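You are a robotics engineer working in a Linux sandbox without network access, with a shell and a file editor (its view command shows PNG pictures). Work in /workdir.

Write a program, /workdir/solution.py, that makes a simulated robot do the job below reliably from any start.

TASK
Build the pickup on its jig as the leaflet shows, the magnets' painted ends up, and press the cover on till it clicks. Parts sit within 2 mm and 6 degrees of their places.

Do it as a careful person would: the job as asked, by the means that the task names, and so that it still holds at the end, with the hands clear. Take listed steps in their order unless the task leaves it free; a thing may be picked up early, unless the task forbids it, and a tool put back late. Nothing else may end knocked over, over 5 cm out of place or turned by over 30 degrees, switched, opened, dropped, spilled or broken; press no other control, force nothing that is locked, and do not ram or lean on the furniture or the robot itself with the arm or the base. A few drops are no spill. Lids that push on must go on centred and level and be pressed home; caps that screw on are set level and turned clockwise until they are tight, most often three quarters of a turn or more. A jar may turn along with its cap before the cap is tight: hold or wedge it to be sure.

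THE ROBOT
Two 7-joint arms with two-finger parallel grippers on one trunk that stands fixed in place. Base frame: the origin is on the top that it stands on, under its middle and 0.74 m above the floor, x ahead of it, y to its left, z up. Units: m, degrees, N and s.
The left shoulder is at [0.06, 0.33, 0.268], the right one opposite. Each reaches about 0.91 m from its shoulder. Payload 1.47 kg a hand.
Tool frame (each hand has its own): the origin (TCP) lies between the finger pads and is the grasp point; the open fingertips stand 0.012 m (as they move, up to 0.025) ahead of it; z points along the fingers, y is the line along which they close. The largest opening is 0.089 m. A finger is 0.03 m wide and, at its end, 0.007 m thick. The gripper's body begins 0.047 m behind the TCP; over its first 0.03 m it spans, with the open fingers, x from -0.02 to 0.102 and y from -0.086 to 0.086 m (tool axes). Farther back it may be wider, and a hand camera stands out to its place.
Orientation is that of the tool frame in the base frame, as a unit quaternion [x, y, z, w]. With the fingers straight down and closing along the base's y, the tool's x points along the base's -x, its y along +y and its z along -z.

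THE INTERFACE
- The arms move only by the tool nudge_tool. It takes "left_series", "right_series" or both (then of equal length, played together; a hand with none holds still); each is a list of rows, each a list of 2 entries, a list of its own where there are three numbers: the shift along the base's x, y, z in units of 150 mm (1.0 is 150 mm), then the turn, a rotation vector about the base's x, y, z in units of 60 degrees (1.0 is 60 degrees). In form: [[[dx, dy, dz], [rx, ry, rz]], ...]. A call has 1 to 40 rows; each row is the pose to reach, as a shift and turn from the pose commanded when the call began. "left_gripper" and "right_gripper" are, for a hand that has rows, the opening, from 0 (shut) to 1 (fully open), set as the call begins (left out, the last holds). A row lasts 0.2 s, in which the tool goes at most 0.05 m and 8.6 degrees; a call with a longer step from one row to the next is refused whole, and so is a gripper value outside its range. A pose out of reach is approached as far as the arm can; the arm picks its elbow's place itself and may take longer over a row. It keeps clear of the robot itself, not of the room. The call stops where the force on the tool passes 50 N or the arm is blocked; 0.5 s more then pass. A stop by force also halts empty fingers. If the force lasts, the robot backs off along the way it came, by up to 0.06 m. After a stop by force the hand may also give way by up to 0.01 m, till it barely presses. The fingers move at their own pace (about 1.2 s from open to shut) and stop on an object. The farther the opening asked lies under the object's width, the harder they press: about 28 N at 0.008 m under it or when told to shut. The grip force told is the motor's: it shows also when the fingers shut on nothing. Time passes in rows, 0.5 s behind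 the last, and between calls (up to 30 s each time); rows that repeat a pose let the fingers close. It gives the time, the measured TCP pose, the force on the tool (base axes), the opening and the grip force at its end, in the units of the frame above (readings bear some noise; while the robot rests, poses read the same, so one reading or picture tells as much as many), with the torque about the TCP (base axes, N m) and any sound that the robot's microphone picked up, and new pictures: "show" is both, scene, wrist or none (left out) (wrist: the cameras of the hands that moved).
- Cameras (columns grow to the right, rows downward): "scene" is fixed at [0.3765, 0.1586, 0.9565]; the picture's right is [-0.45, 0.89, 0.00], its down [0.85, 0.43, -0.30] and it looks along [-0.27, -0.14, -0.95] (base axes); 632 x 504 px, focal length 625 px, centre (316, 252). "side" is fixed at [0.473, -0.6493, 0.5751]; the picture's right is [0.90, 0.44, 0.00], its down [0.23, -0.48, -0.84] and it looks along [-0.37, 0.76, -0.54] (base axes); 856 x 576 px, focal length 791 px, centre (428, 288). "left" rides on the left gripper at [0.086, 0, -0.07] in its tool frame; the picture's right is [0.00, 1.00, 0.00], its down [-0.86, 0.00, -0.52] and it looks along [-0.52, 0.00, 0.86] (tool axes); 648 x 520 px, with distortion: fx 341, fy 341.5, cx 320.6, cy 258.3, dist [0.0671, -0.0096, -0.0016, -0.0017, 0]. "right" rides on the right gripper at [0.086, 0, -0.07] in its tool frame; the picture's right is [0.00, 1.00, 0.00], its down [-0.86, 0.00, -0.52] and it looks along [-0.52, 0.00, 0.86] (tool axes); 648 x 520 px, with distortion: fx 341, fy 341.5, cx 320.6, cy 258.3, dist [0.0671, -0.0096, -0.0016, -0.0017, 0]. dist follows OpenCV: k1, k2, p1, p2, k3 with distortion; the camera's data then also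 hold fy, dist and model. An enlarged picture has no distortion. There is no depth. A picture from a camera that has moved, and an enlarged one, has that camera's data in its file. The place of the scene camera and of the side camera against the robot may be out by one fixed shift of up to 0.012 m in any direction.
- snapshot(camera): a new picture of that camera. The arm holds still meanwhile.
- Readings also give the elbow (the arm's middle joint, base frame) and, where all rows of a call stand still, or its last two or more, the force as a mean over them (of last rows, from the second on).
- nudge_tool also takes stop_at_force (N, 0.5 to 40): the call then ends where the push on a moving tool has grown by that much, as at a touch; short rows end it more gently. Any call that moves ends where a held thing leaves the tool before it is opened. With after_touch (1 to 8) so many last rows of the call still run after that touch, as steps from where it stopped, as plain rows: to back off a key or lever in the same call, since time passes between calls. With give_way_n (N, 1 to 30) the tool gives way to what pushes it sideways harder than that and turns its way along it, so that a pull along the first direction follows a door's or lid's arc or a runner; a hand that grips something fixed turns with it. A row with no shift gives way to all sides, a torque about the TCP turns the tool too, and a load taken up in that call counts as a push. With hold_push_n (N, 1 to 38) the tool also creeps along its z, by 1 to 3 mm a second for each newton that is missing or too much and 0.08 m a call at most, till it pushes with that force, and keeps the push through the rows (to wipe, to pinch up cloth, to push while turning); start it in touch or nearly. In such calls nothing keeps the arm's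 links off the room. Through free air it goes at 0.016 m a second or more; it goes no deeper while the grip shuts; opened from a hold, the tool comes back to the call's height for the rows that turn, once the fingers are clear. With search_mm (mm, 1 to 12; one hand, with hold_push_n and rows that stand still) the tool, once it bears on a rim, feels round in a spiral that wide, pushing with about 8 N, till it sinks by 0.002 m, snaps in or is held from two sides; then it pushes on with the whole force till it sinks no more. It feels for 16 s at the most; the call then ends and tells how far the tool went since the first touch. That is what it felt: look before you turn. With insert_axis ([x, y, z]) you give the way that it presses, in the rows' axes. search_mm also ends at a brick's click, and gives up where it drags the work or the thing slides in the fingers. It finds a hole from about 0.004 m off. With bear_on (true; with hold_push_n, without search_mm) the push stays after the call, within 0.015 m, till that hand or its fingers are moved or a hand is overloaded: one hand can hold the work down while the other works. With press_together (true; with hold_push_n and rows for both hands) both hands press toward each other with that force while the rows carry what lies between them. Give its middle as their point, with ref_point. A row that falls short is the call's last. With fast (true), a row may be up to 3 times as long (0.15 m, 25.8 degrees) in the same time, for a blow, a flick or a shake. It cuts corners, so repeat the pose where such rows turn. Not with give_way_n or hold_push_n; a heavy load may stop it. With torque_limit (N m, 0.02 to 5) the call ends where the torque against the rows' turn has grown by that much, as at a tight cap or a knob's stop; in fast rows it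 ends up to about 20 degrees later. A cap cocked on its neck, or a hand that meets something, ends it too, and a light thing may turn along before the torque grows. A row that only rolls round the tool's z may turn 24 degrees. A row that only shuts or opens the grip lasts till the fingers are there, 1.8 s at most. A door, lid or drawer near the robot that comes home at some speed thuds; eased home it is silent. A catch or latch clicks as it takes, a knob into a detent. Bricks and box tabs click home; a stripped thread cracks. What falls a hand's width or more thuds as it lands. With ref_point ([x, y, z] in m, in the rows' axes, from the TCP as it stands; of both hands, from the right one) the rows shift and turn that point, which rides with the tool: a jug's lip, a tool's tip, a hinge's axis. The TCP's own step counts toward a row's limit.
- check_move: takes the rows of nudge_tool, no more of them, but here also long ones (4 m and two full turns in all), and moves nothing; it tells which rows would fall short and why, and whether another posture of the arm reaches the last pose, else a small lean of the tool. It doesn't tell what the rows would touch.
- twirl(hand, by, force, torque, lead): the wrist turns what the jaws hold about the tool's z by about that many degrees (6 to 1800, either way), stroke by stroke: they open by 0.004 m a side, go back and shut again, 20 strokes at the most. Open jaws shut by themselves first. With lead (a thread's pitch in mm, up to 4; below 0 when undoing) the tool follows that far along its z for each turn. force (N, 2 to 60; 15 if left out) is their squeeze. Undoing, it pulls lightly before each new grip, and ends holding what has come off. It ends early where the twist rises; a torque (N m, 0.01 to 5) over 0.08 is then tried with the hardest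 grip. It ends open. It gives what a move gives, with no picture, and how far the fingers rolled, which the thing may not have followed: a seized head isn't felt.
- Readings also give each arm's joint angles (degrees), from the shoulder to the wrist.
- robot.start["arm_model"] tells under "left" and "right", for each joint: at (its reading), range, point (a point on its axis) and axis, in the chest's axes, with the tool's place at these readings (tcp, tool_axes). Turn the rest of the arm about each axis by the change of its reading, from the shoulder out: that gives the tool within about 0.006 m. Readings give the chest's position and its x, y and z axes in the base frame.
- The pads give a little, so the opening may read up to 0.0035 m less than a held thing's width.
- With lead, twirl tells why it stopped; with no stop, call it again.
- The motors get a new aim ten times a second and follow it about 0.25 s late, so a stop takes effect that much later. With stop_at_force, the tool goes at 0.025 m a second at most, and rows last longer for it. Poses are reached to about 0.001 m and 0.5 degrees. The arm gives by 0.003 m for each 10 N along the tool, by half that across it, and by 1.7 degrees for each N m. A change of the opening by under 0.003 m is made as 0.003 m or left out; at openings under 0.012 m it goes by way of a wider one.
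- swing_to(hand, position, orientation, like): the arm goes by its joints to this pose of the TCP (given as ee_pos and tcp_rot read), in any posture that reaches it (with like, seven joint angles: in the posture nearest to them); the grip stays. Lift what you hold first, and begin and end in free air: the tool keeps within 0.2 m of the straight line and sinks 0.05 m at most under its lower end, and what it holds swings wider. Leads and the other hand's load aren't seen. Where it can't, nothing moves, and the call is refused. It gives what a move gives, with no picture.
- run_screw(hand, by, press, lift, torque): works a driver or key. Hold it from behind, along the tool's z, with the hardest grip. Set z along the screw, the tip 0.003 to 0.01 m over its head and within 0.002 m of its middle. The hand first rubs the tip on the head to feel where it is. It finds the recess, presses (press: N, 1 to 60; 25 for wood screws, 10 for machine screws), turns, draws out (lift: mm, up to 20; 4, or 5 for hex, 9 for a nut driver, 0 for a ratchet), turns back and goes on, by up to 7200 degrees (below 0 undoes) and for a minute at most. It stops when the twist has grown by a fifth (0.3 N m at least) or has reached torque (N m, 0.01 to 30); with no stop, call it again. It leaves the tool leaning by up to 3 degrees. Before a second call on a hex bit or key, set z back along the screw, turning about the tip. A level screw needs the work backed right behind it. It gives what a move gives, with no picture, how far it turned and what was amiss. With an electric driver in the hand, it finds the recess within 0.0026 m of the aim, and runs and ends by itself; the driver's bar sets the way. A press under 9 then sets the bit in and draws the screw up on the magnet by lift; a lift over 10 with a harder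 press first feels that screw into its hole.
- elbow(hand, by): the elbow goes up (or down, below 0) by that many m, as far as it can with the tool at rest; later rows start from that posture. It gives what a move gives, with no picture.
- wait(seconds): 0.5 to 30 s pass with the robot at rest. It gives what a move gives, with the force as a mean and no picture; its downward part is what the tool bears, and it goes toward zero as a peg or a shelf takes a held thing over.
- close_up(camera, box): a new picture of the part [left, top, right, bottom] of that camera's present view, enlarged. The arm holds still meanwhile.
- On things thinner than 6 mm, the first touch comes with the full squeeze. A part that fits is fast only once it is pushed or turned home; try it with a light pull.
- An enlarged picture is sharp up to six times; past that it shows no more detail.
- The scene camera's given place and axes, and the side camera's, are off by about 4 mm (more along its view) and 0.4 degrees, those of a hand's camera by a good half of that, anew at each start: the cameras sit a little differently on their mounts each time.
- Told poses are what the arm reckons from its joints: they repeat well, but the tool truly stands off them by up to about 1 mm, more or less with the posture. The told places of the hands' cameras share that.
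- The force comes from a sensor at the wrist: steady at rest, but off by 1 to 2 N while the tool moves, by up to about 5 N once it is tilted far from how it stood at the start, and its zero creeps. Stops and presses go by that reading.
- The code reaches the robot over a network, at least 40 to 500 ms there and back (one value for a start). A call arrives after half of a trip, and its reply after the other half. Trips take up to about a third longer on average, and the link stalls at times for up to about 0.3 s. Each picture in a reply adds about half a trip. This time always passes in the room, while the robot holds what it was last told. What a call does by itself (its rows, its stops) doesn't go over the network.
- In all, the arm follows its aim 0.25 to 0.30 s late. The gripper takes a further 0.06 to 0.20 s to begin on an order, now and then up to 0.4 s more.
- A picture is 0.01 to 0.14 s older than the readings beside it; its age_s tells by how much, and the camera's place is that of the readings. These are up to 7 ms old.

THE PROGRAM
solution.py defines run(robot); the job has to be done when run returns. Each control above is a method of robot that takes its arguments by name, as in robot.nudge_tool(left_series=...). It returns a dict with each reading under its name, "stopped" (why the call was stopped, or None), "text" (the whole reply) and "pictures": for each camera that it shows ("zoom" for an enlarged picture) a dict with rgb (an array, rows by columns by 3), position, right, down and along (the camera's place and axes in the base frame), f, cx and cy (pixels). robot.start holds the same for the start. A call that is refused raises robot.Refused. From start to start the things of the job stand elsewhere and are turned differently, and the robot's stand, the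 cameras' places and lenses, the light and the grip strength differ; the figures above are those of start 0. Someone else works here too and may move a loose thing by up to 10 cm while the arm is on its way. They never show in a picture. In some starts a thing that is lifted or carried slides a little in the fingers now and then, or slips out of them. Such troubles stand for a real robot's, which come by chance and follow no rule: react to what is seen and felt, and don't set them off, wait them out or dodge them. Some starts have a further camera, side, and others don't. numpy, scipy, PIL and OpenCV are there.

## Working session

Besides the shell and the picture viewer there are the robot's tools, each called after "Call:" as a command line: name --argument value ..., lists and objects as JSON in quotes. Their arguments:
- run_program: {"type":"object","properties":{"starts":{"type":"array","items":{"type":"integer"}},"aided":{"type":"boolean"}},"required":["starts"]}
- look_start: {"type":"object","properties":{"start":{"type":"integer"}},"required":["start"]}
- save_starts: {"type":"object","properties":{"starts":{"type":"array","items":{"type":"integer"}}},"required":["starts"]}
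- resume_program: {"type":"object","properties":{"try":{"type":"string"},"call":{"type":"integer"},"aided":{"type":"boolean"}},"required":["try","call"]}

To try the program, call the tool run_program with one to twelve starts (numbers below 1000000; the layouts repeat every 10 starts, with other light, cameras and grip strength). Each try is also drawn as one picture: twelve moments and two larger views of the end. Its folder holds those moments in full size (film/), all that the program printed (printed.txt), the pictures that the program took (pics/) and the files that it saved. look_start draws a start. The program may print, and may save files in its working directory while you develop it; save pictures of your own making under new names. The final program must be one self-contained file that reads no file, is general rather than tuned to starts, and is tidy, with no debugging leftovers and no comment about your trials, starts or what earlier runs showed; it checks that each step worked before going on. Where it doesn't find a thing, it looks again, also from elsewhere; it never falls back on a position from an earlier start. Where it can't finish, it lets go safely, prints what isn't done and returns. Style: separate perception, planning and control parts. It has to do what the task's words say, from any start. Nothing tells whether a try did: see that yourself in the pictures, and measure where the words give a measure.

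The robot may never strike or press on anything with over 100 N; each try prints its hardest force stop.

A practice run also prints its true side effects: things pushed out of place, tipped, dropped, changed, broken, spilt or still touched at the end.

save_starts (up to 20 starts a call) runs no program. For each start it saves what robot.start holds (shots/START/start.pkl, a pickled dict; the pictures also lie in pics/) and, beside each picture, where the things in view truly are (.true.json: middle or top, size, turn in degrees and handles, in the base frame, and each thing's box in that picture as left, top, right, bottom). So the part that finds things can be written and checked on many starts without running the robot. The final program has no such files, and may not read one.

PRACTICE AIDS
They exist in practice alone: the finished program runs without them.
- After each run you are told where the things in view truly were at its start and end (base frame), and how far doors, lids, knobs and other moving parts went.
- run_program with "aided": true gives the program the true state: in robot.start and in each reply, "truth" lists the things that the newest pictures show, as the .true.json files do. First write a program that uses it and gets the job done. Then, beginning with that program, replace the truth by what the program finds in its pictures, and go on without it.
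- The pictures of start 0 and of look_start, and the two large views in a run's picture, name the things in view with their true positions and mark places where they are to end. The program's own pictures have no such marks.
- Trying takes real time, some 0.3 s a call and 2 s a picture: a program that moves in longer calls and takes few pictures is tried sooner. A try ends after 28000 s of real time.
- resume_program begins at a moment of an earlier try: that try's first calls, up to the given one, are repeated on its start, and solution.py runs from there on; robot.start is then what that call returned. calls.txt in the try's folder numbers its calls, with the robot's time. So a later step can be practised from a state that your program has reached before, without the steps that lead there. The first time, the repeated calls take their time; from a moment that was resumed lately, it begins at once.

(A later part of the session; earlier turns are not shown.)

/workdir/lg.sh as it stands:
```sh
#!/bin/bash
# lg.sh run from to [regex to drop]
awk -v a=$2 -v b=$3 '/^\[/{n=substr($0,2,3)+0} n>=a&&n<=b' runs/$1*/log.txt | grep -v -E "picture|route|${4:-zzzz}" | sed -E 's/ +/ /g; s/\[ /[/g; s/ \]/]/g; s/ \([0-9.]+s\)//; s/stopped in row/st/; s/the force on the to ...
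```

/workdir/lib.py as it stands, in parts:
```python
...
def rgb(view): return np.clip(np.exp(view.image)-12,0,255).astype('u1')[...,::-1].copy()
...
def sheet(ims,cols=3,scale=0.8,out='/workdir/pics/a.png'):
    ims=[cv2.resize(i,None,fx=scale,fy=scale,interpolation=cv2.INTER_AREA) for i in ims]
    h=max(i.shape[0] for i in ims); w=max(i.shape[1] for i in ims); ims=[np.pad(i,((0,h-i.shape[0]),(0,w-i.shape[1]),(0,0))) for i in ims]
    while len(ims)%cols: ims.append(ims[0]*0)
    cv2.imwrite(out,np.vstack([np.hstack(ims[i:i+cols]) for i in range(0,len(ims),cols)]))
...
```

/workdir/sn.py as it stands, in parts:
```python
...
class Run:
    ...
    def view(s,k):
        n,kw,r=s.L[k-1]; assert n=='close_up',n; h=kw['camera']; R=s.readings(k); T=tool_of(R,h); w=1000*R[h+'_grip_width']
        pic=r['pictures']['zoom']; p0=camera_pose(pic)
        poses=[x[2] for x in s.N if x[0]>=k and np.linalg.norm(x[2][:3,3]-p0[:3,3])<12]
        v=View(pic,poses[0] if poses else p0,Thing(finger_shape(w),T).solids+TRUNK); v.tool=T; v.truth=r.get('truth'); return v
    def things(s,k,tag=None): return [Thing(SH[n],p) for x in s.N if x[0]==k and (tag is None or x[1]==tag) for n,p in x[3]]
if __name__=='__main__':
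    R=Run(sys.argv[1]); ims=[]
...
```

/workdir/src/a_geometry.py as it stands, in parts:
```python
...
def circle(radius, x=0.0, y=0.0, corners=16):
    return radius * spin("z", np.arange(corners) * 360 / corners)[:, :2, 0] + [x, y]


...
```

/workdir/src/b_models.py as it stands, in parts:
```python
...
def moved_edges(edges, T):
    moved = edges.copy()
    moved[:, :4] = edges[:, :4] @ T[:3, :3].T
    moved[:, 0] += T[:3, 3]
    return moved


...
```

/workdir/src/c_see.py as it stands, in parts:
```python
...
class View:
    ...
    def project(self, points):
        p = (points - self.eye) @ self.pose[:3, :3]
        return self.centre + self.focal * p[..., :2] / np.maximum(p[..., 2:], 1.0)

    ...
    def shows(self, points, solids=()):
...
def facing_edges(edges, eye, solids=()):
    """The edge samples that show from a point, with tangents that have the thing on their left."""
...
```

Call:
run_program --starts '[4,6,7,0]' --aided true

```text
start 4: the program ran to its end; ended at 833 s after 462 calls; force stops 0; side effects: none; picture: runs/021_start4/film.png
truly, at the start (base frame, m): copper base plate middle [0.108, 0.179, 0.018], turned -92.0 degrees; wound bobbin middle [0.172, 0.177, 0.017], turned -92.0 degrees; blue-tipped pole magnet middle [0.082, 0.063, 0.01], turned 96.0 degrees; blue-tipped pole magnet middle [0.177, -0.192, 0.02], turned 90.0 degrees; red-tipped pole magnet middle [0.223, -0.13, 0.011], turned 86.0 degrees; red-tipped pole magnet middle [0.142, -0.16, 0.011], turned -116.0 degrees; blue-tipped pole magnet middle [0.212, -0.185, 0.01], turned 80.0 degrees; blue-tipped pole magnet middle [0.22, -0.225, 0.01], turned -120.0 degrees; pickup cover middle [0.284, 0.126, 0.007], turned -119.0 degrees; pickup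 leaflet middle [0.483, 0.055, 0.133], turned -94.0 degrees; magnet rack middle [0.177, -0.18, 0.009], turned -90.0 degrees; pickup parts board middle [0.171, 0.177, 0.009], turned -92.0 degrees; pickup jig middle [0.167, 0.03, 0.019], turned -90.0 degrees; blue patch lead middle [0.321, -0.516, 0.003]
truly, at the end (base frame, m): copper base plate middle [0.163, 0.03, 0.028], turned -90.0 degrees; wound bobbin middle [0.163, 0.031, 0.037], turned -90.0 degrees; blue-tipped pole magnet middle [0.082, 0.063, 0.01], turned 96.0 degrees; blue-tipped pole magnet middle [0.177, -0.192, 0.02], turned 90.0 degrees; red-tipped pole magnet middle [0.167, 0.036, 0.04], turned 71.0 degrees; red-tipped pole magnet middle [0.166, 0.03, 0.051], turned 11.0 degrees; blue-tipped pole magnet middle [0.212, -0.185, 0.01], turned 80.0 degrees; blue-tipped pole magnet middle [0.22, -0.225, 0.01], turned -120.0 degrees; pickup cover middle [0.284, 0.126, 0.007], turned -119.0 degrees
[135] red magnet in hole 4: it is not in its place
[172] red magnet in hole 4: the red magnet is nowhere to be seen
[208] red magnet in hole 4: the red magnet is nowhere to be seen
[244] red magnet in hole 4: the red magnet is nowhere to be seen
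[280] red magnet in hole 4: the red magnet is nowhere to be seen
[316] red magnet in hole 4: the red magnet is nowhere to be seen
[352] red magnet in hole 4: the red magnet is nowhere to be seen
[388] red magnet in hole 4: the red magnet is nowhere to be seen
[424] red magnet in hole 4: the red magnet is nowhere to be seen
[460] red magnet in hole 4: the red magnet is nowhere to be seen
[460] Stopped: gave up on the red magnet in hole 4. Not done: red magnet in hole 4, blue magnet in hole 2, blue magnet in hole 5, blue magnet in hole 1, blue magnet in hole 6, cover.
[462] real 1232 cpu 188 sim 833.2

start 6: the program ran to its end; ended at 987 s after 477 calls; force stops 0; side effects: none; picture: runs/021_start6/film.png
truly, at the start (base frame, m): copper base plate middle [0.115, 0.2, 0.018], turned -100.0 degrees; wound bobbin middle [0.178, 0.189, 0.017], turned -100.0 degrees; blue-tipped pole magnet middle [0.236, -0.279, 0.01], turned -100.0 degrees; blue-tipped pole magnet middle [0.136, -0.214, 0.01], turned 140.0 degrees; red-tipped pole magnet middle [0.227, -0.163, 0.011], turned 157.0 degrees; red-tipped pole magnet middle [0.141, -0.169, 0.003], turned -90.0 degrees; blue-tipped pole magnet middle [0.219, -0.194, 0.01], turned 11.0 degrees; blue-tipped pole magnet middle [0.177, -0.216, 0.02], turned 90.0 degrees; pickup cover middle [0.28, 0.139, 0.014], turned 164.0 degrees; pickup leaflet middle [0.504, 0.052, 0.133], turned -77.0 degrees; pickup jig middle [0.167, 0.03, 0.019], turned -90.0 degrees; pickup parts board middle [0.177, 0.189, 0.009], turned -100.0 degrees; magnet rack middle [0.177, -0.18, 0.009], turned -90.0 degrees; yellow patch lead middle [0.403, -0.516, 0.003]; blue patch lead middle [0.321, -0.516, 0.003]
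truly, at the end (base frame, m): copper base plate middle [0.163, 0.031, 0.028], turned -90.0 degrees; wound bobbin middle [0.163, 0.031, 0.037], turned -90.0 degrees; blue-tipped pole magnet middle [0.236, -0.279, 0.01], turned -100.0 degrees; blue-tipped pole magnet middle [0.136, -0.214, 0.01], turned 140.0 degrees; red-tipped pole magnet middle [0.167, 0.036, 0.04], turned -168.0 degrees; red-tipped pole magnet middle [0.164, 0.031, 0.05], turned -154.0 degrees; blue-tipped pole magnet middle [0.219, -0.194, 0.01], turned 11.0 degrees; blue-tipped pole magnet middle [0.177, -0.216, 0.02], turned 90.0 degrees; pickup cover middle [0.28, 0.139, 0.014], turned 164.0 degrees
[152] red magnet in hole 4: it is not in its place
[187] red magnet in hole 4: the red magnet is nowhere to be seen
[223] red magnet in hole 4: the red magnet is nowhere to be seen
[259] red magnet in hole 4: the red magnet is nowhere to be seen
[295] red magnet in hole 4: the red magnet is nowhere to be seen
[331] red magnet in hole 4: the red magnet is nowhere to be seen
[367] red magnet in hole 4: the red magnet is nowhere to be seen
[403] red magnet in hole 4: the red magnet is nowhere to be seen
[439] red magnet in hole 4: the red magnet is nowhere to be seen
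[475] red magnet in hole 4: the red magnet is nowhere to be seen
[475] Stopped: gave up on the red magnet in hole 4. Not done: red magnet in hole 4, blue magnet in hole 2, blue magnet in hole 5, blue magnet in hole 1, blue magnet in hole 6, cover.
[477] real 1374 cpu 181 sim 987.1

start 7: the program ran to its end; ended at 450 s after 300 calls; force stops 0; side effects: none; picture: runs/021_start7/film.png
truly, at the start (base frame, m): copper base plate middle [0.107, 0.146, 0.018], turned -79.0 degrees; wound bobbin middle [0.172, 0.192, 0.017], turned 72.0 degrees; blue-tipped pole magnet middle [0.288, -0.131, 0.01], turned 28.0 degrees; blue-tipped pole magnet middle [0.218, -0.263, 0.003], turned -175.0 degrees; red-tipped pole magnet middle [0.199, -0.218, 0.021], turned 69.0 degrees; red-tipped pole magnet middle [0.207, -0.194, 0.021], turned 82.0 degrees; blue-tipped pole magnet middle [0.205, -0.286, 0.01], turned -102.0 degrees; blue-tipped pole magnet middle [0.173, -0.285, 0.02], turned 69.0 degrees; pickup cover middle [0.282, 0.179, 0.013], turned -120.0 degrees; pickup leaflet middle [0.499, -0.031, 0.133], turned -76.0 degrees; magnet rack middle [0.186, -0.252, 0.009], turned -111.0 degrees; pickup jig middle [0.167, -0.02, 0.019], turned -90.0 degrees; pickup parts board middle [0.169, 0.158, 0.009], turned -79.0 degrees; yellow patch lead middle [0.403, -0.566, 0.003]; blue patch lead middle [0.321, -0.566, 0.003]
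truly, at the end (base frame, m): copper base plate middle [0.163, -0.019, 0.028], turned -90.0 degrees; wound bobbin middle [0.163, -0.019, 0.037], turned -90.0 degrees; blue-tipped pole magnet middle [0.167, -0.004, 0.039], turned -106.0 degrees; blue-tipped pole magnet middle [0.167, -0.046, 0.039], turned 14.0 degrees; red-tipped pole magnet middle [0.167, -0.015, 0.04], turned 81.0 degrees; red-tipped pole magnet middle [0.167, -0.025, 0.04], turned 60.0 degrees; blue-tipped pole magnet middle [0.167, -0.035, 0.039], turned -153.0 degrees; blue-tipped pole magnet middle [0.167, 0.006, 0.039], turned 14.0 degrees; pickup cover middle [0.167, -0.019, 0.039], turned 90.0 degrees
[226] blue magnet in hole 6: the fingers closed to 5.9 mm
[300] real 687 cpu 50 sim 450.0

start 0: the program ran to its end; ended at 924 s after 385 calls; force stops 0; side effects: none; picture: runs/021_start0/film.png
truly, at the start (base frame, m): copper base plate middle [0.188, -0.175, 0.018], turned 92.0 degrees; wound bobbin middle [0.113, -0.235, 0.017], turned 162.0 degrees; blue-tipped pole magnet middle [0.219, -0.036, 0.01], turned 3.0 degrees; red-tipped pole magnet middle [0.166, 0.228, 0.011], turned -4.0 degrees; red-tipped pole magnet middle [0.165, 0.171, 0.011], turned 44.0 degrees; blue-tipped pole magnet middle [0.075, 0.136, 0.01], turned -132.0 degrees; blue-tipped pole magnet middle [0.123, 0.216, 0.02], turned -90.0 degrees; pickup cover middle [0.023, -0.14, 0.013], turned -77.0 degrees; pickup parts board middle [0.125, -0.178, 0.009], turned 92.0 degrees; pickup jig middle [0.133, -0.03, 0.019], turned 90.0 degrees; magnet rack middle [0.123, 0.18, 0.009], turned 90.0 degrees
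truly, at the end (base frame, m): copper base plate middle [0.188, -0.175, 0.018], turned 92.0 degrees; wound bobbin middle [0.113, -0.235, 0.017], turned 162.0 degrees; blue-tipped pole magnet middle [0.219, -0.036, 0.01], turned 3.0 degrees; red-tipped pole magnet middle [0.166, 0.228, 0.011], turned -4.0 degrees; red-tipped pole magnet middle [0.165, 0.171, 0.011], turned 44.0 degrees; blue-tipped pole magnet middle [0.075, 0.136, 0.01], turned -132.0 degrees; blue-tipped pole magnet middle [0.123, 0.216, 0.02], turned -90.0 degrees; pickup cover middle [0.023, -0.14, 0.013], turned -77.0 degrees
[44] base plate: no way of taking it
[75] base plate: no way of taking it
[111] base plate: no way of taking it
[148] base plate: no way of taking it
[184] base plate: no way of taking it
[225] base plate: no way of taking it
[274] base plate: no way of taking it
[306] base plate: no way of taking it
[348] base plate: no way of taking it
[382] base plate: no way of taking it
[382] Stopped: gave up on the base plate. Not done: base plate, bobbin, red magnet in hole 3, red magnet in hole 4, blue magnet in hole 2, blue magnet in hole 5, blue magnet in hole 1, blue magnet in hole 6, cover.
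[385] real 1252 cpu 302 sim 923.6
```

```bash
cd /workdir; ./lg.sh 021_start4 108 136 "^ <|review"; ./lg.sh 021_start6 132 152 "^ <|review"
```

```text
[108 155] nudge l [135. -159.2 61.7] w 12.8 F [-0.2 -0.2 0.3] [77 19 4 122 -2 39 -97] 
[109 155] measure <red ma [142.4 -159.3 -0.] y90 t0.0 s0.91/1.00 err[0.4 0.7 -0.] tt0>
[109 155] follow_up <opt left c30 [134.4 -159.3 39.7] lean0 yaw-180 g5 [75 13 6 120 -2 47 -97]>
[110 156] nudge l [134.8 -159.2 58.3] w 12.8 F [0. -0.1 0.3] [77 20 4 122 -2 38 -97] 
[111 159] nudge l [133.8 -159.3 39.2] w 12.8 F [-0.1 0.2 0.3] [77 22 4 123 -3 35 -97] stop_at_force=4 
[112 160] nudge l [133.8 -159.5 39.3] w 6.4 F [0. 0.2 0.6] [77 22 4 123 -3 35 -97] 
[113 161] nudge l [134.1 -158.8 61.5] w 6.4 F [-0.3 0.3 0.2] [77 19 5 123 -2 38 -97] 
[114 163] nudge l [135.1 -159.1 120.9] w 6.4 F [0.3 -0.3 -0.1] [76 12 6 120 -2 47 -98] 
[115 165] swing l [167.2 17.6 120.7] w 6.4 F [-0.1 -0.4 0.5] [71 -17 0 154 0 44 -19] dq 4 
[116 166] nudge l [167.3 17.2 120.8] w 6.4 F [-0.2 -0.2 0.] [71 -17 0 154 0 44 -19] 
[117 166] sight_assembly True <jig [166.8 30.7 0.6] y-90 t0.1 s0.86/0.72 err[-0.1 0.7 -0.4] tt0>
[118 167] nudge l [166.6 17.3 98.2] w 6.4 F [0.2 -0.2 0.1] [71 -14 0 156 0 38 -19] 
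[119 167] sight_assembly True <jig [166.8 30.6 0.6] y-90 t0.2 s0.89/0.58 err[-0.2 0.6 -0.4] tt0>
[119 167] find_held <red ma [166.9 28.1 56.1] y90 t0.7 s0.68/0.82 err[-0.1 3. -1.9] tt0> moved [-2.4 -0.2 2.7 1.4 -0.1 -180.]
[120 168] nudge l [166.4 15.3 100.4] w 6.4 F [0. 0.2 -0.1] [71 -14 0 156 0 38 -19] 
[121 168] sight_assembly True <jig [167. 30.6 0.3] y-90 t0.2 s0.92/0.56 err[0. 0.6 -0.7] tt0>
[121 168] find_held <red ma [166.7 26.7 56.7] y90 t1.0 s0.83/0.75 err[0.7 3.9 -4.3] tt1> moved [-1.2 -0.1 1.5 -0.2 0.9 -0.]
[122 169] nudge l [166.8 13.5 93.3] w 6.4 F [-0.1 -0.1 0.1] [71 -12 0 155 0 37 -18] 
[123 170] nudge l [166.8 13.5 90.9] w 6.4 F [-0.2 0.1 0.3] [71 -12 1 155 0 37 -18] 
[124 172] nudge l [166.8 13.8 83.7] w 6.4 F [-0.1 -0.1 1.] [71 -11 1 156 0 35 -18] stop_at_force=4 st 6 (left hand): touch
[124 172] insert search=False lift 11.2
[125 173] nudge l [166.8 13.9 83.6] w 12.8 F [0. 0. 0.2] [71 -11 1 156 0 35 -18] 
[126 174] nudge l [166.6 13.9 107.9] w 12.8 F [-0.1 0. 0.5] [71 -15 1 154 0 40 -18] 
[127 174] sight_assembly True <jig [166.7 31. 1.] y-90 t0.1 s0.70/0.79 err[-0.3 1. -0.] tt0>
[127 174] lift_of 12.765587756590527
[128 175] nudge l [166.8 13.5 120.6] w 12.8 F [0. -0.1 -0.2] [70 -17 1 154 0 43 -18] 
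[129 178] swing l [167. 21.8 120.8] w 12.8 F [-0.2 -0.2 0.1] [72 -18 -2 155 0 43 71] dq 3 
[130 179] nudge l [166.8 22. 98.5] w 0.0 F [-0.1 -0.1 0.1] [72 -15 -1 156 0 38 71] 
[131 180] nudge l [166.9 22.2 96.] w 0.0 F [0.1 0. 0.2] [72 -14 -1 156 0 38 71] 
[132 180] nudge l [167.1 21.2 94.] w 0.0 F [0. 0.2 0.3] [72 -14 -1 156 0 37 71] 
[133 184] nudge l [167.4 19.9 73.2] w 0.0 F [0.1 -2.4 1.5] [72 -10 -1 157 0 32 71] stop_at_force=6 st 15 (left hand): touch
[134 185] nudge l [166.6 22.7 77.] w 0.0 F [0. 0. 0.] [72 -11 -1 157 0 34 71] 
[135 186] nudge l [166.7 22.2 99.9] w 0.0 F [-0.3 -0.2 0.3] [71 -15 0 156 0 39 71] 
[135 186] press -2.0623251166975933
[135 186] !!!! red magnet in hole 4: it is not in its place
[136 187] nudge l [166.5 21.8 120.6] w 0.0 F [0. 0. 0.4] [71 -18 0 155 0 44 71] 
[132 221] sight_assembly True <jig [167.1 29.2 -0.4] y-90 t0.0 s0.51/0.14 err[0.1 -0.8 -1.4] tt0>
[132 221] find_held <red ma [167.4 24.6 57.1] y-60 t0.4 s0.98/0.60 err[-1.6 1.7 -3.9] tt0> moved [-0.9 0. 0.7 -0. -0.4 -0.1]
[133 223] nudge l [179.5 3.1 82.9] w 6.1 F [0. 0.6 -0.1] [45 72 32 67 -5 136 -153] 
[134 224] nudge l [179.2 2.2 81.1] w 6.1 F [0.1 0.6 -0.2] [45 72 32 66 -5 136 -153] 
[135 226] nudge l [179.3 2.2 74.] w 6.1 F [0. 0.9 0.8] [45 74 32 66 -6 136 -154] stop_at_force=4 st 6 (left hand): touch
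[135 226] insert search=False lift 11.5
[136 228] nudge l [179.3 2.2 73.9] w 12.9 F [0.1 0.6 -0.1] [45 74 32 66 -6 136 -154] 
[137 229] nudge l [179.2 2.5 97.7] w 12.9 F [0.1 0.6 0.] [44 70 33 68 -4 137 -152] 
[138 229] sight_assembly True <jig [167.6 28.6 0.6] y-90 t0.0 s0.79/0.36 err[0.6 -1.4 -0.4] tt0>
[138 229] lift_of 13.554893946211628
[139 232] nudge l [179.1 2.9 124.9] w 12.9 F [0.1 0.5 -0.1] [43 67 34 70 -3 138 -151] 
[139 232] explore 10
[140 234] swing l [261.1 8.5 135.4] w 12.9 F [0. 0.5 -0.1] [52 57 20 69 -18 134 -138] dq 2 
[141 235] swing l [253.7 25.5 343.3] w 12.9 F [0.1 0.9 -0.2] [42 42 39 62 -20 156 -134] dq 2 
[142 237] swing l [419.1 231.3 485.8] w 12.9 F [-0.1 0.8 -0.6] [21 24 17 47 -35 150 -107] dq 1 
[143 239] swing l [256.1 82.6 650.4] w 12.9 F [-0.6 0.2 -0.4] [47 -3 16 44 -17 130 -54] dq 9 
[144 241] swing l [60.2 195.9 841.3] w 12.9 F [-0.8 -0.6 0.4] [88 -30 -1 41 2 109 -1] dq 2 
[145 244] swing r [118.5 110.2 558.4] w 25.8 F [0.1 -0.3 0.8] [70 -20 9 93 4 77 33] dq 5 
[146 246] swing r [167. 18.7 121.] w 25.8 F [0.1 -0.3 0.4] [57 -11 16 148 4 43 70] dq 4 
[147 248] nudge r [167.1 18.7 98.5] w 0.0 F [0.2 -0.1 0.3] [57 -8 16 149 4 38 70] 
[148 249] nudge r [167.3 19.3 95.9] w 0.0 F [0.1 -0.3 0.3] [57 -7 16 149 3 38 71] 
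[149 250] nudge r [167.3 19.2 95.3] w 0.0 F [0. -0.4 0.2] [57 -7 16 149 3 38 71] 
[150 254] nudge r [168. 19.6 71.8] w 0.0 F [0.1 -0.4 0.2] [56 -3 17 150 1 33 72] stop_at_force=6 st 15 (right hand): touch
[151 255] nudge r [168.1 19.2 76.8] w 0.0 F [0.1 -0.5 0.1] [56 -4 17 150 2 34 72] 
[152 256] nudge r [167.9 19.5 100.3] w 0.0 F [0. -0.5 -0.2] [56 -8 17 148 3 39 70] 
[152 256] press -3.456131105353009
[152 256] !!!! red magnet in hole 4: it is not in its place
```

```bash
cd /workdir; python3 sn.py 021_start4 103 119 121 119r; cp pics/a.png pics/b.png; python3 sn.py 021_start6 130 132 132r 138; ./lg.sh 021_start6 112 131 "^ <|review"
```

```text
[112 190] nudge l [166.5 35.2 120.7] w 0.0 F [-0.7 0.2 -0.7] [69 -21 1 157 1 44 -20] 
[112 190] explore 3
[113 192] swing l [187.6 -65.1 376.3] w 0.0 F [-1. -0.4 -0.1] [79 -28 9 130 -38 64 -69] dq 2 
[114 194] swing l [121.3 -168.4 120.8] w 0.0 F [-0.2 0. -0.2] [74 14 9 118 -3 48 -97] dq 2 
[115 196] nudge l [121.3 -168.2 120.8] w 12.9 F [-0.3 0.1 -0.3] [74 14 9 118 -3 48 -97] 
 <blue m [218.7 -193.9 0.] y90 t0.0 s0.90/1.00 err[-0.3 0.1 -0.5] tt0>
 <rack [177.7 -179.7 -0.] y90 t0.0 s1.00/0.79 err[0.7 0.3 -0.5] tt0>
 <red ma [152.4 -169.1 3.1] y2 t90.0 s0.75/1.00 err[0.4 -0. 0.1] tt90>
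 <blue m [177.9 -216.1 10.] y90 t0.0 s0.85/0.72 err[0.9 -0.1 -0.5] tt0>
 <blue m [136.4 -214. -0.] y90 t0.0 s0.83/1.00 err[0.4 -0. -0.5] tt0>
[116 196] follow_up <opt left c73 [122.4 -168.9 25.2] lean0 yaw180 g0 [76 14 7 118 -2 48 -96]>
[117 198] nudge l [122.2 -168.7 59.4] w 12.9 F [-0.5 0.1 -0.3] [74 21 9 120 -5 39 -94] 
[118 198] measure <red ma [152.7 -169.2 3.1] y-177 t90.0 s0.78/1.00 err[0.7 -0.2 0.1] tt90>
[118 198] follow_up <opt left c73 [122.7 -169.3 25.2] lean0 yaw-180 g0 [76 14 7 118 -2 48 -95]>
[119 200] nudge l [122.7 -169.3 54.2] w 12.9 F [-0.3 0.2 -0.3] [74 22 9 120 -5 39 -93] 
[120 204] nudge l [122.4 -169.6 25.1] w 12.9 F [-0.3 0. 0.] [74 25 9 121 -6 35 -92] stop_at_force=4 st 16 (left hand): touch
[121 206] nudge l [122.4 -169.6 25.] w 6.1 F [-0.3 0.1 -0.2] [74 25 9 121 -6 35 -92] 
[122 208] nudge l [122.7 -169. 59.1] w 6.1 F [-0.5 0.3 -0.4] [73 21 10 120 -6 39 -93] 
[123 210] nudge l [122.5 -168.8 121.2] w 6.1 F [-0.4 0.3 -0.4] [72 14 11 118 -4 48 -94] 
[123 210] explore 7
[124 212] swing l [196.9 59.3 409.2] w 6.1 F [-0.5 -0.1 0.] [54 -37 -14 127 30 90 -94] dq 0 
[125 214] swing l [189. 7.4 261.7] w 6.1 F [-0.1 0.7 -0.3] [48 14 10 100 14 113 -124] dq 2 
[126 216] swing l [177.7 5. 125.7] w 6.1 F [0. 0.6 -0.2] [44 66 33 71 -2 138 -152] dq 2 
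[127 218] nudge l [177.9 5.2 125.8] w 6.1 F [0. 0.7 -0.1] [44 66 33 71 -2 138 -152] 
[128 218] sight_assembly True <jig [167.4 28.7 0.3] y-90 t0.0 s0.88/0.23 err[0.4 -1.3 -0.7] tt0>
[129 220] nudge l [178.6 4.5 88.6] w 6.1 F [0.2 0.6 -0.1] [44 71 32 68 -5 136 -153] 
[130 220] sight_assembly True <jig [167.6 29. -0.1] y-90 t0.0 s0.58/0.15 err[0.6 -1.1 -1.1] tt0>
[130 220] find_held <red ma [166.8 24.9 56.] y-60 t0.4 s0.95/0.58 err[-0.2 0.9 -3.] tt1> moved [-2.3 0.1 1.7 -180. 0.2 0.6]
[131 221] nudge l [179.5 3.8 90.7] w 6.1 F [0.2 0.6 -0.2] [44 70 32 68 -5 136 -153] Traceback (most recent call last):
  File "/workdir/sn.py", line 20, in <module>
    k=int(a.strip('r')); v=R.view(k); im=rgb(v) if 'r' in a else draw(v,R.things(k)); cv2.putText(im,str(k),(5,25),0,0.8,(0,255,255),2); ims.append(im)
                           ~~~~~~^^^
  File "/workdir/sn.py", line 12, in view
    n,kw,r=s.L[k-1]; assert n=='close_up',n; h=kw['camera']; R=s.readings(k); T=tool_of(R,h); w=1000*R[h+'_grip_width']
                            ^^^^^^^^^^^^^
AssertionError: nudge_tool
```

```bash
cd /workdir; cat > sh2.py <<'E'
# sh2.py run:k[r] ... -> crops round the last thing
exec(open('sn.py').read().split("if __name__")[0])
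ims=[]; C={}
for a in sys.argv[1:]:
    run,k=a.split(':'); R=C.setdefault(run,None) or Run(run); C[run]=R; raw='r' in k; k=int(k.strip('r')); v=R.view(k); T=R.things(k)
    im=np.clip(255*(rgb(v)/255.)**0.6,0,255).astype('u1'); z=2
    im=cv2.resize(im,None,fx=z,fy=z,interpolation=cv2.INTER_CUBIC)
    if not raw:
        for t in T:
            e=facing_edges(moved_edges(t.shape.edges,t.pose),v.eye,t.solids); e=e[v.shows(e[:,0])]
            for x in (v.project(e[:,0])+0.5)*z-0.5: cv2.circle(im,(int(x[0]*16),int(x[1]*16)),18,(0,255,0),-1,cv2.LINE_AA,4)
    c=(v.project(T[-1].middle)*z).astype(int); x0,y0=np.maximum(c-[200,200],0); im=im[y0:y0+400,x0:x0+400].copy(); cv2.putText(im,a,(5,20),0,0.6,(0,255,255),2); ims.append(im)
sheet(ims,3,1.0)
E
python3 sh2.py 021_start4:119r 021_start4:119 021_start4:121 021_start6:130r 021_start6:130 021_start6:132
```

```text
(no output)
```

View /workdir/pics/a.png

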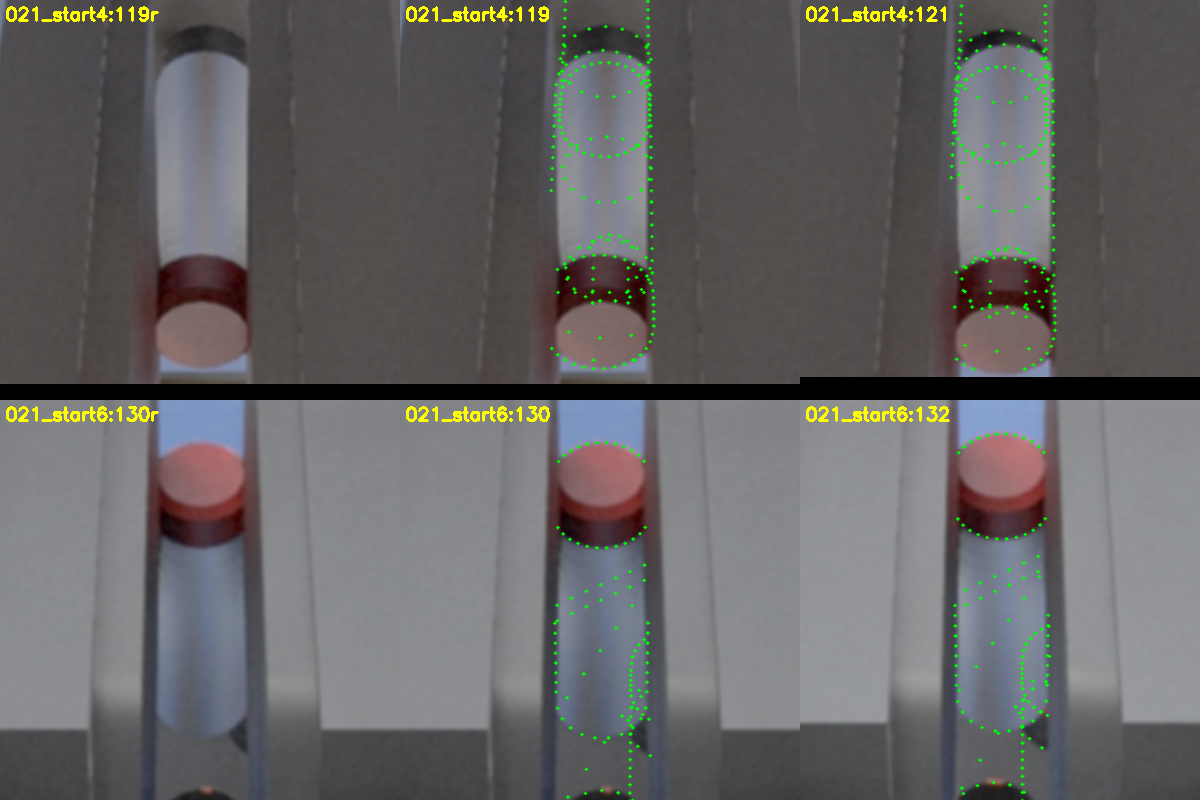

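```bash
cd /workdir; ./lg.sh 021_start0 0 46 "swing|nudge| <(red|blue)" | head -50; python3 sn.py 021_start0 $(grep -n -B12 "look_closer" runs/021_start0/log.txt | grep picture | head -1 | sed -E 's/.*\[ *([0-9]+) .*/\1/') 
```

```text
[7 12] true_mount [1.4 -0.8 -0.5 0.2 -0.1 -0.]
[14 27] true_mount [2.3 0.6 -3.1 -0.3 -0.1 0.2]
[22 46] find_leaflet [<leafle [-101.3 33.4 0.7] y97 t0.2 s0.74/0.74>]
[22 46] review 
 <rack [121. 179.7 -0.] y90 t0.1 s0.99/1.00 err[-2. -0.3 -0.5] tt0>
[22 46] review 
 <jig [131.6 -30.3 -0.] y90 t0.1 s0.82/1.00 err[-1.5 -0.3 -1.] tt0>
 <board [124.1 -178.6 0.] y93 t0.3 s0.81/0.91 err[-0.9 -0.6 -4.5] tt0>
 <rack [121.1 180.1 -0.] y90 t0.0 s0.98/0.89 err[-1.9 0.1 -0.5] tt0>
 <bobbin [110.7 -238.8 8.7] y162 t3.1 s0.76/0.58 err[-0.9 -0.4 -0.6] tt0>
 <cover [24.6 -140.4 8.3] y103 t25.3 s0.97/0.98 err[-1.4 -0.4 1.6] tt25>
[22 46] review 
 <jig [133.8 -31.4 -0.] y90 t0.1 s0.79/0.57 err[0.7 -1.4 -1.] tt0>
 <board [126.2 -179.7 0.] y92 t0.1 s0.90/0.90 err[1.2 -1.7 -4.5] tt0>
 <bobbin [112.4 -240.3 7.1] y162 t0.3 s0.78/0.97 err[0.6 -1.5 -2.4] tt0>
 <cover [26.8 -142.1 7.6] y103 t25.9 s0.99/1.00 err[0.8 -2. 0.9] tt25>
[26 57] review
[32 72] review
[38 86] review 
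 <leafle [-101.3 33.4 0.7] y97 t0.2 s0.74/0.74>
 <base p [-238.4 41.9 17.5] y-88 t36.4 s0.66/0.89>
 <cover [27.5 -141.6 8.3] y102 t27.9 s0.89/0.98 err[1.2 -1.5 1.5] tt25>
[38 86] plan_pick None
[38 86] explore 9
[44 102] review 
 <base p [-238.4 41.9 17.5] y-88 t36.4 s0.66/0.89>
[44 102] look_closer None
[44 102] plan_pick None
[44 102] !!!! base plate: no way of taking it
[44 102] explore 4
```

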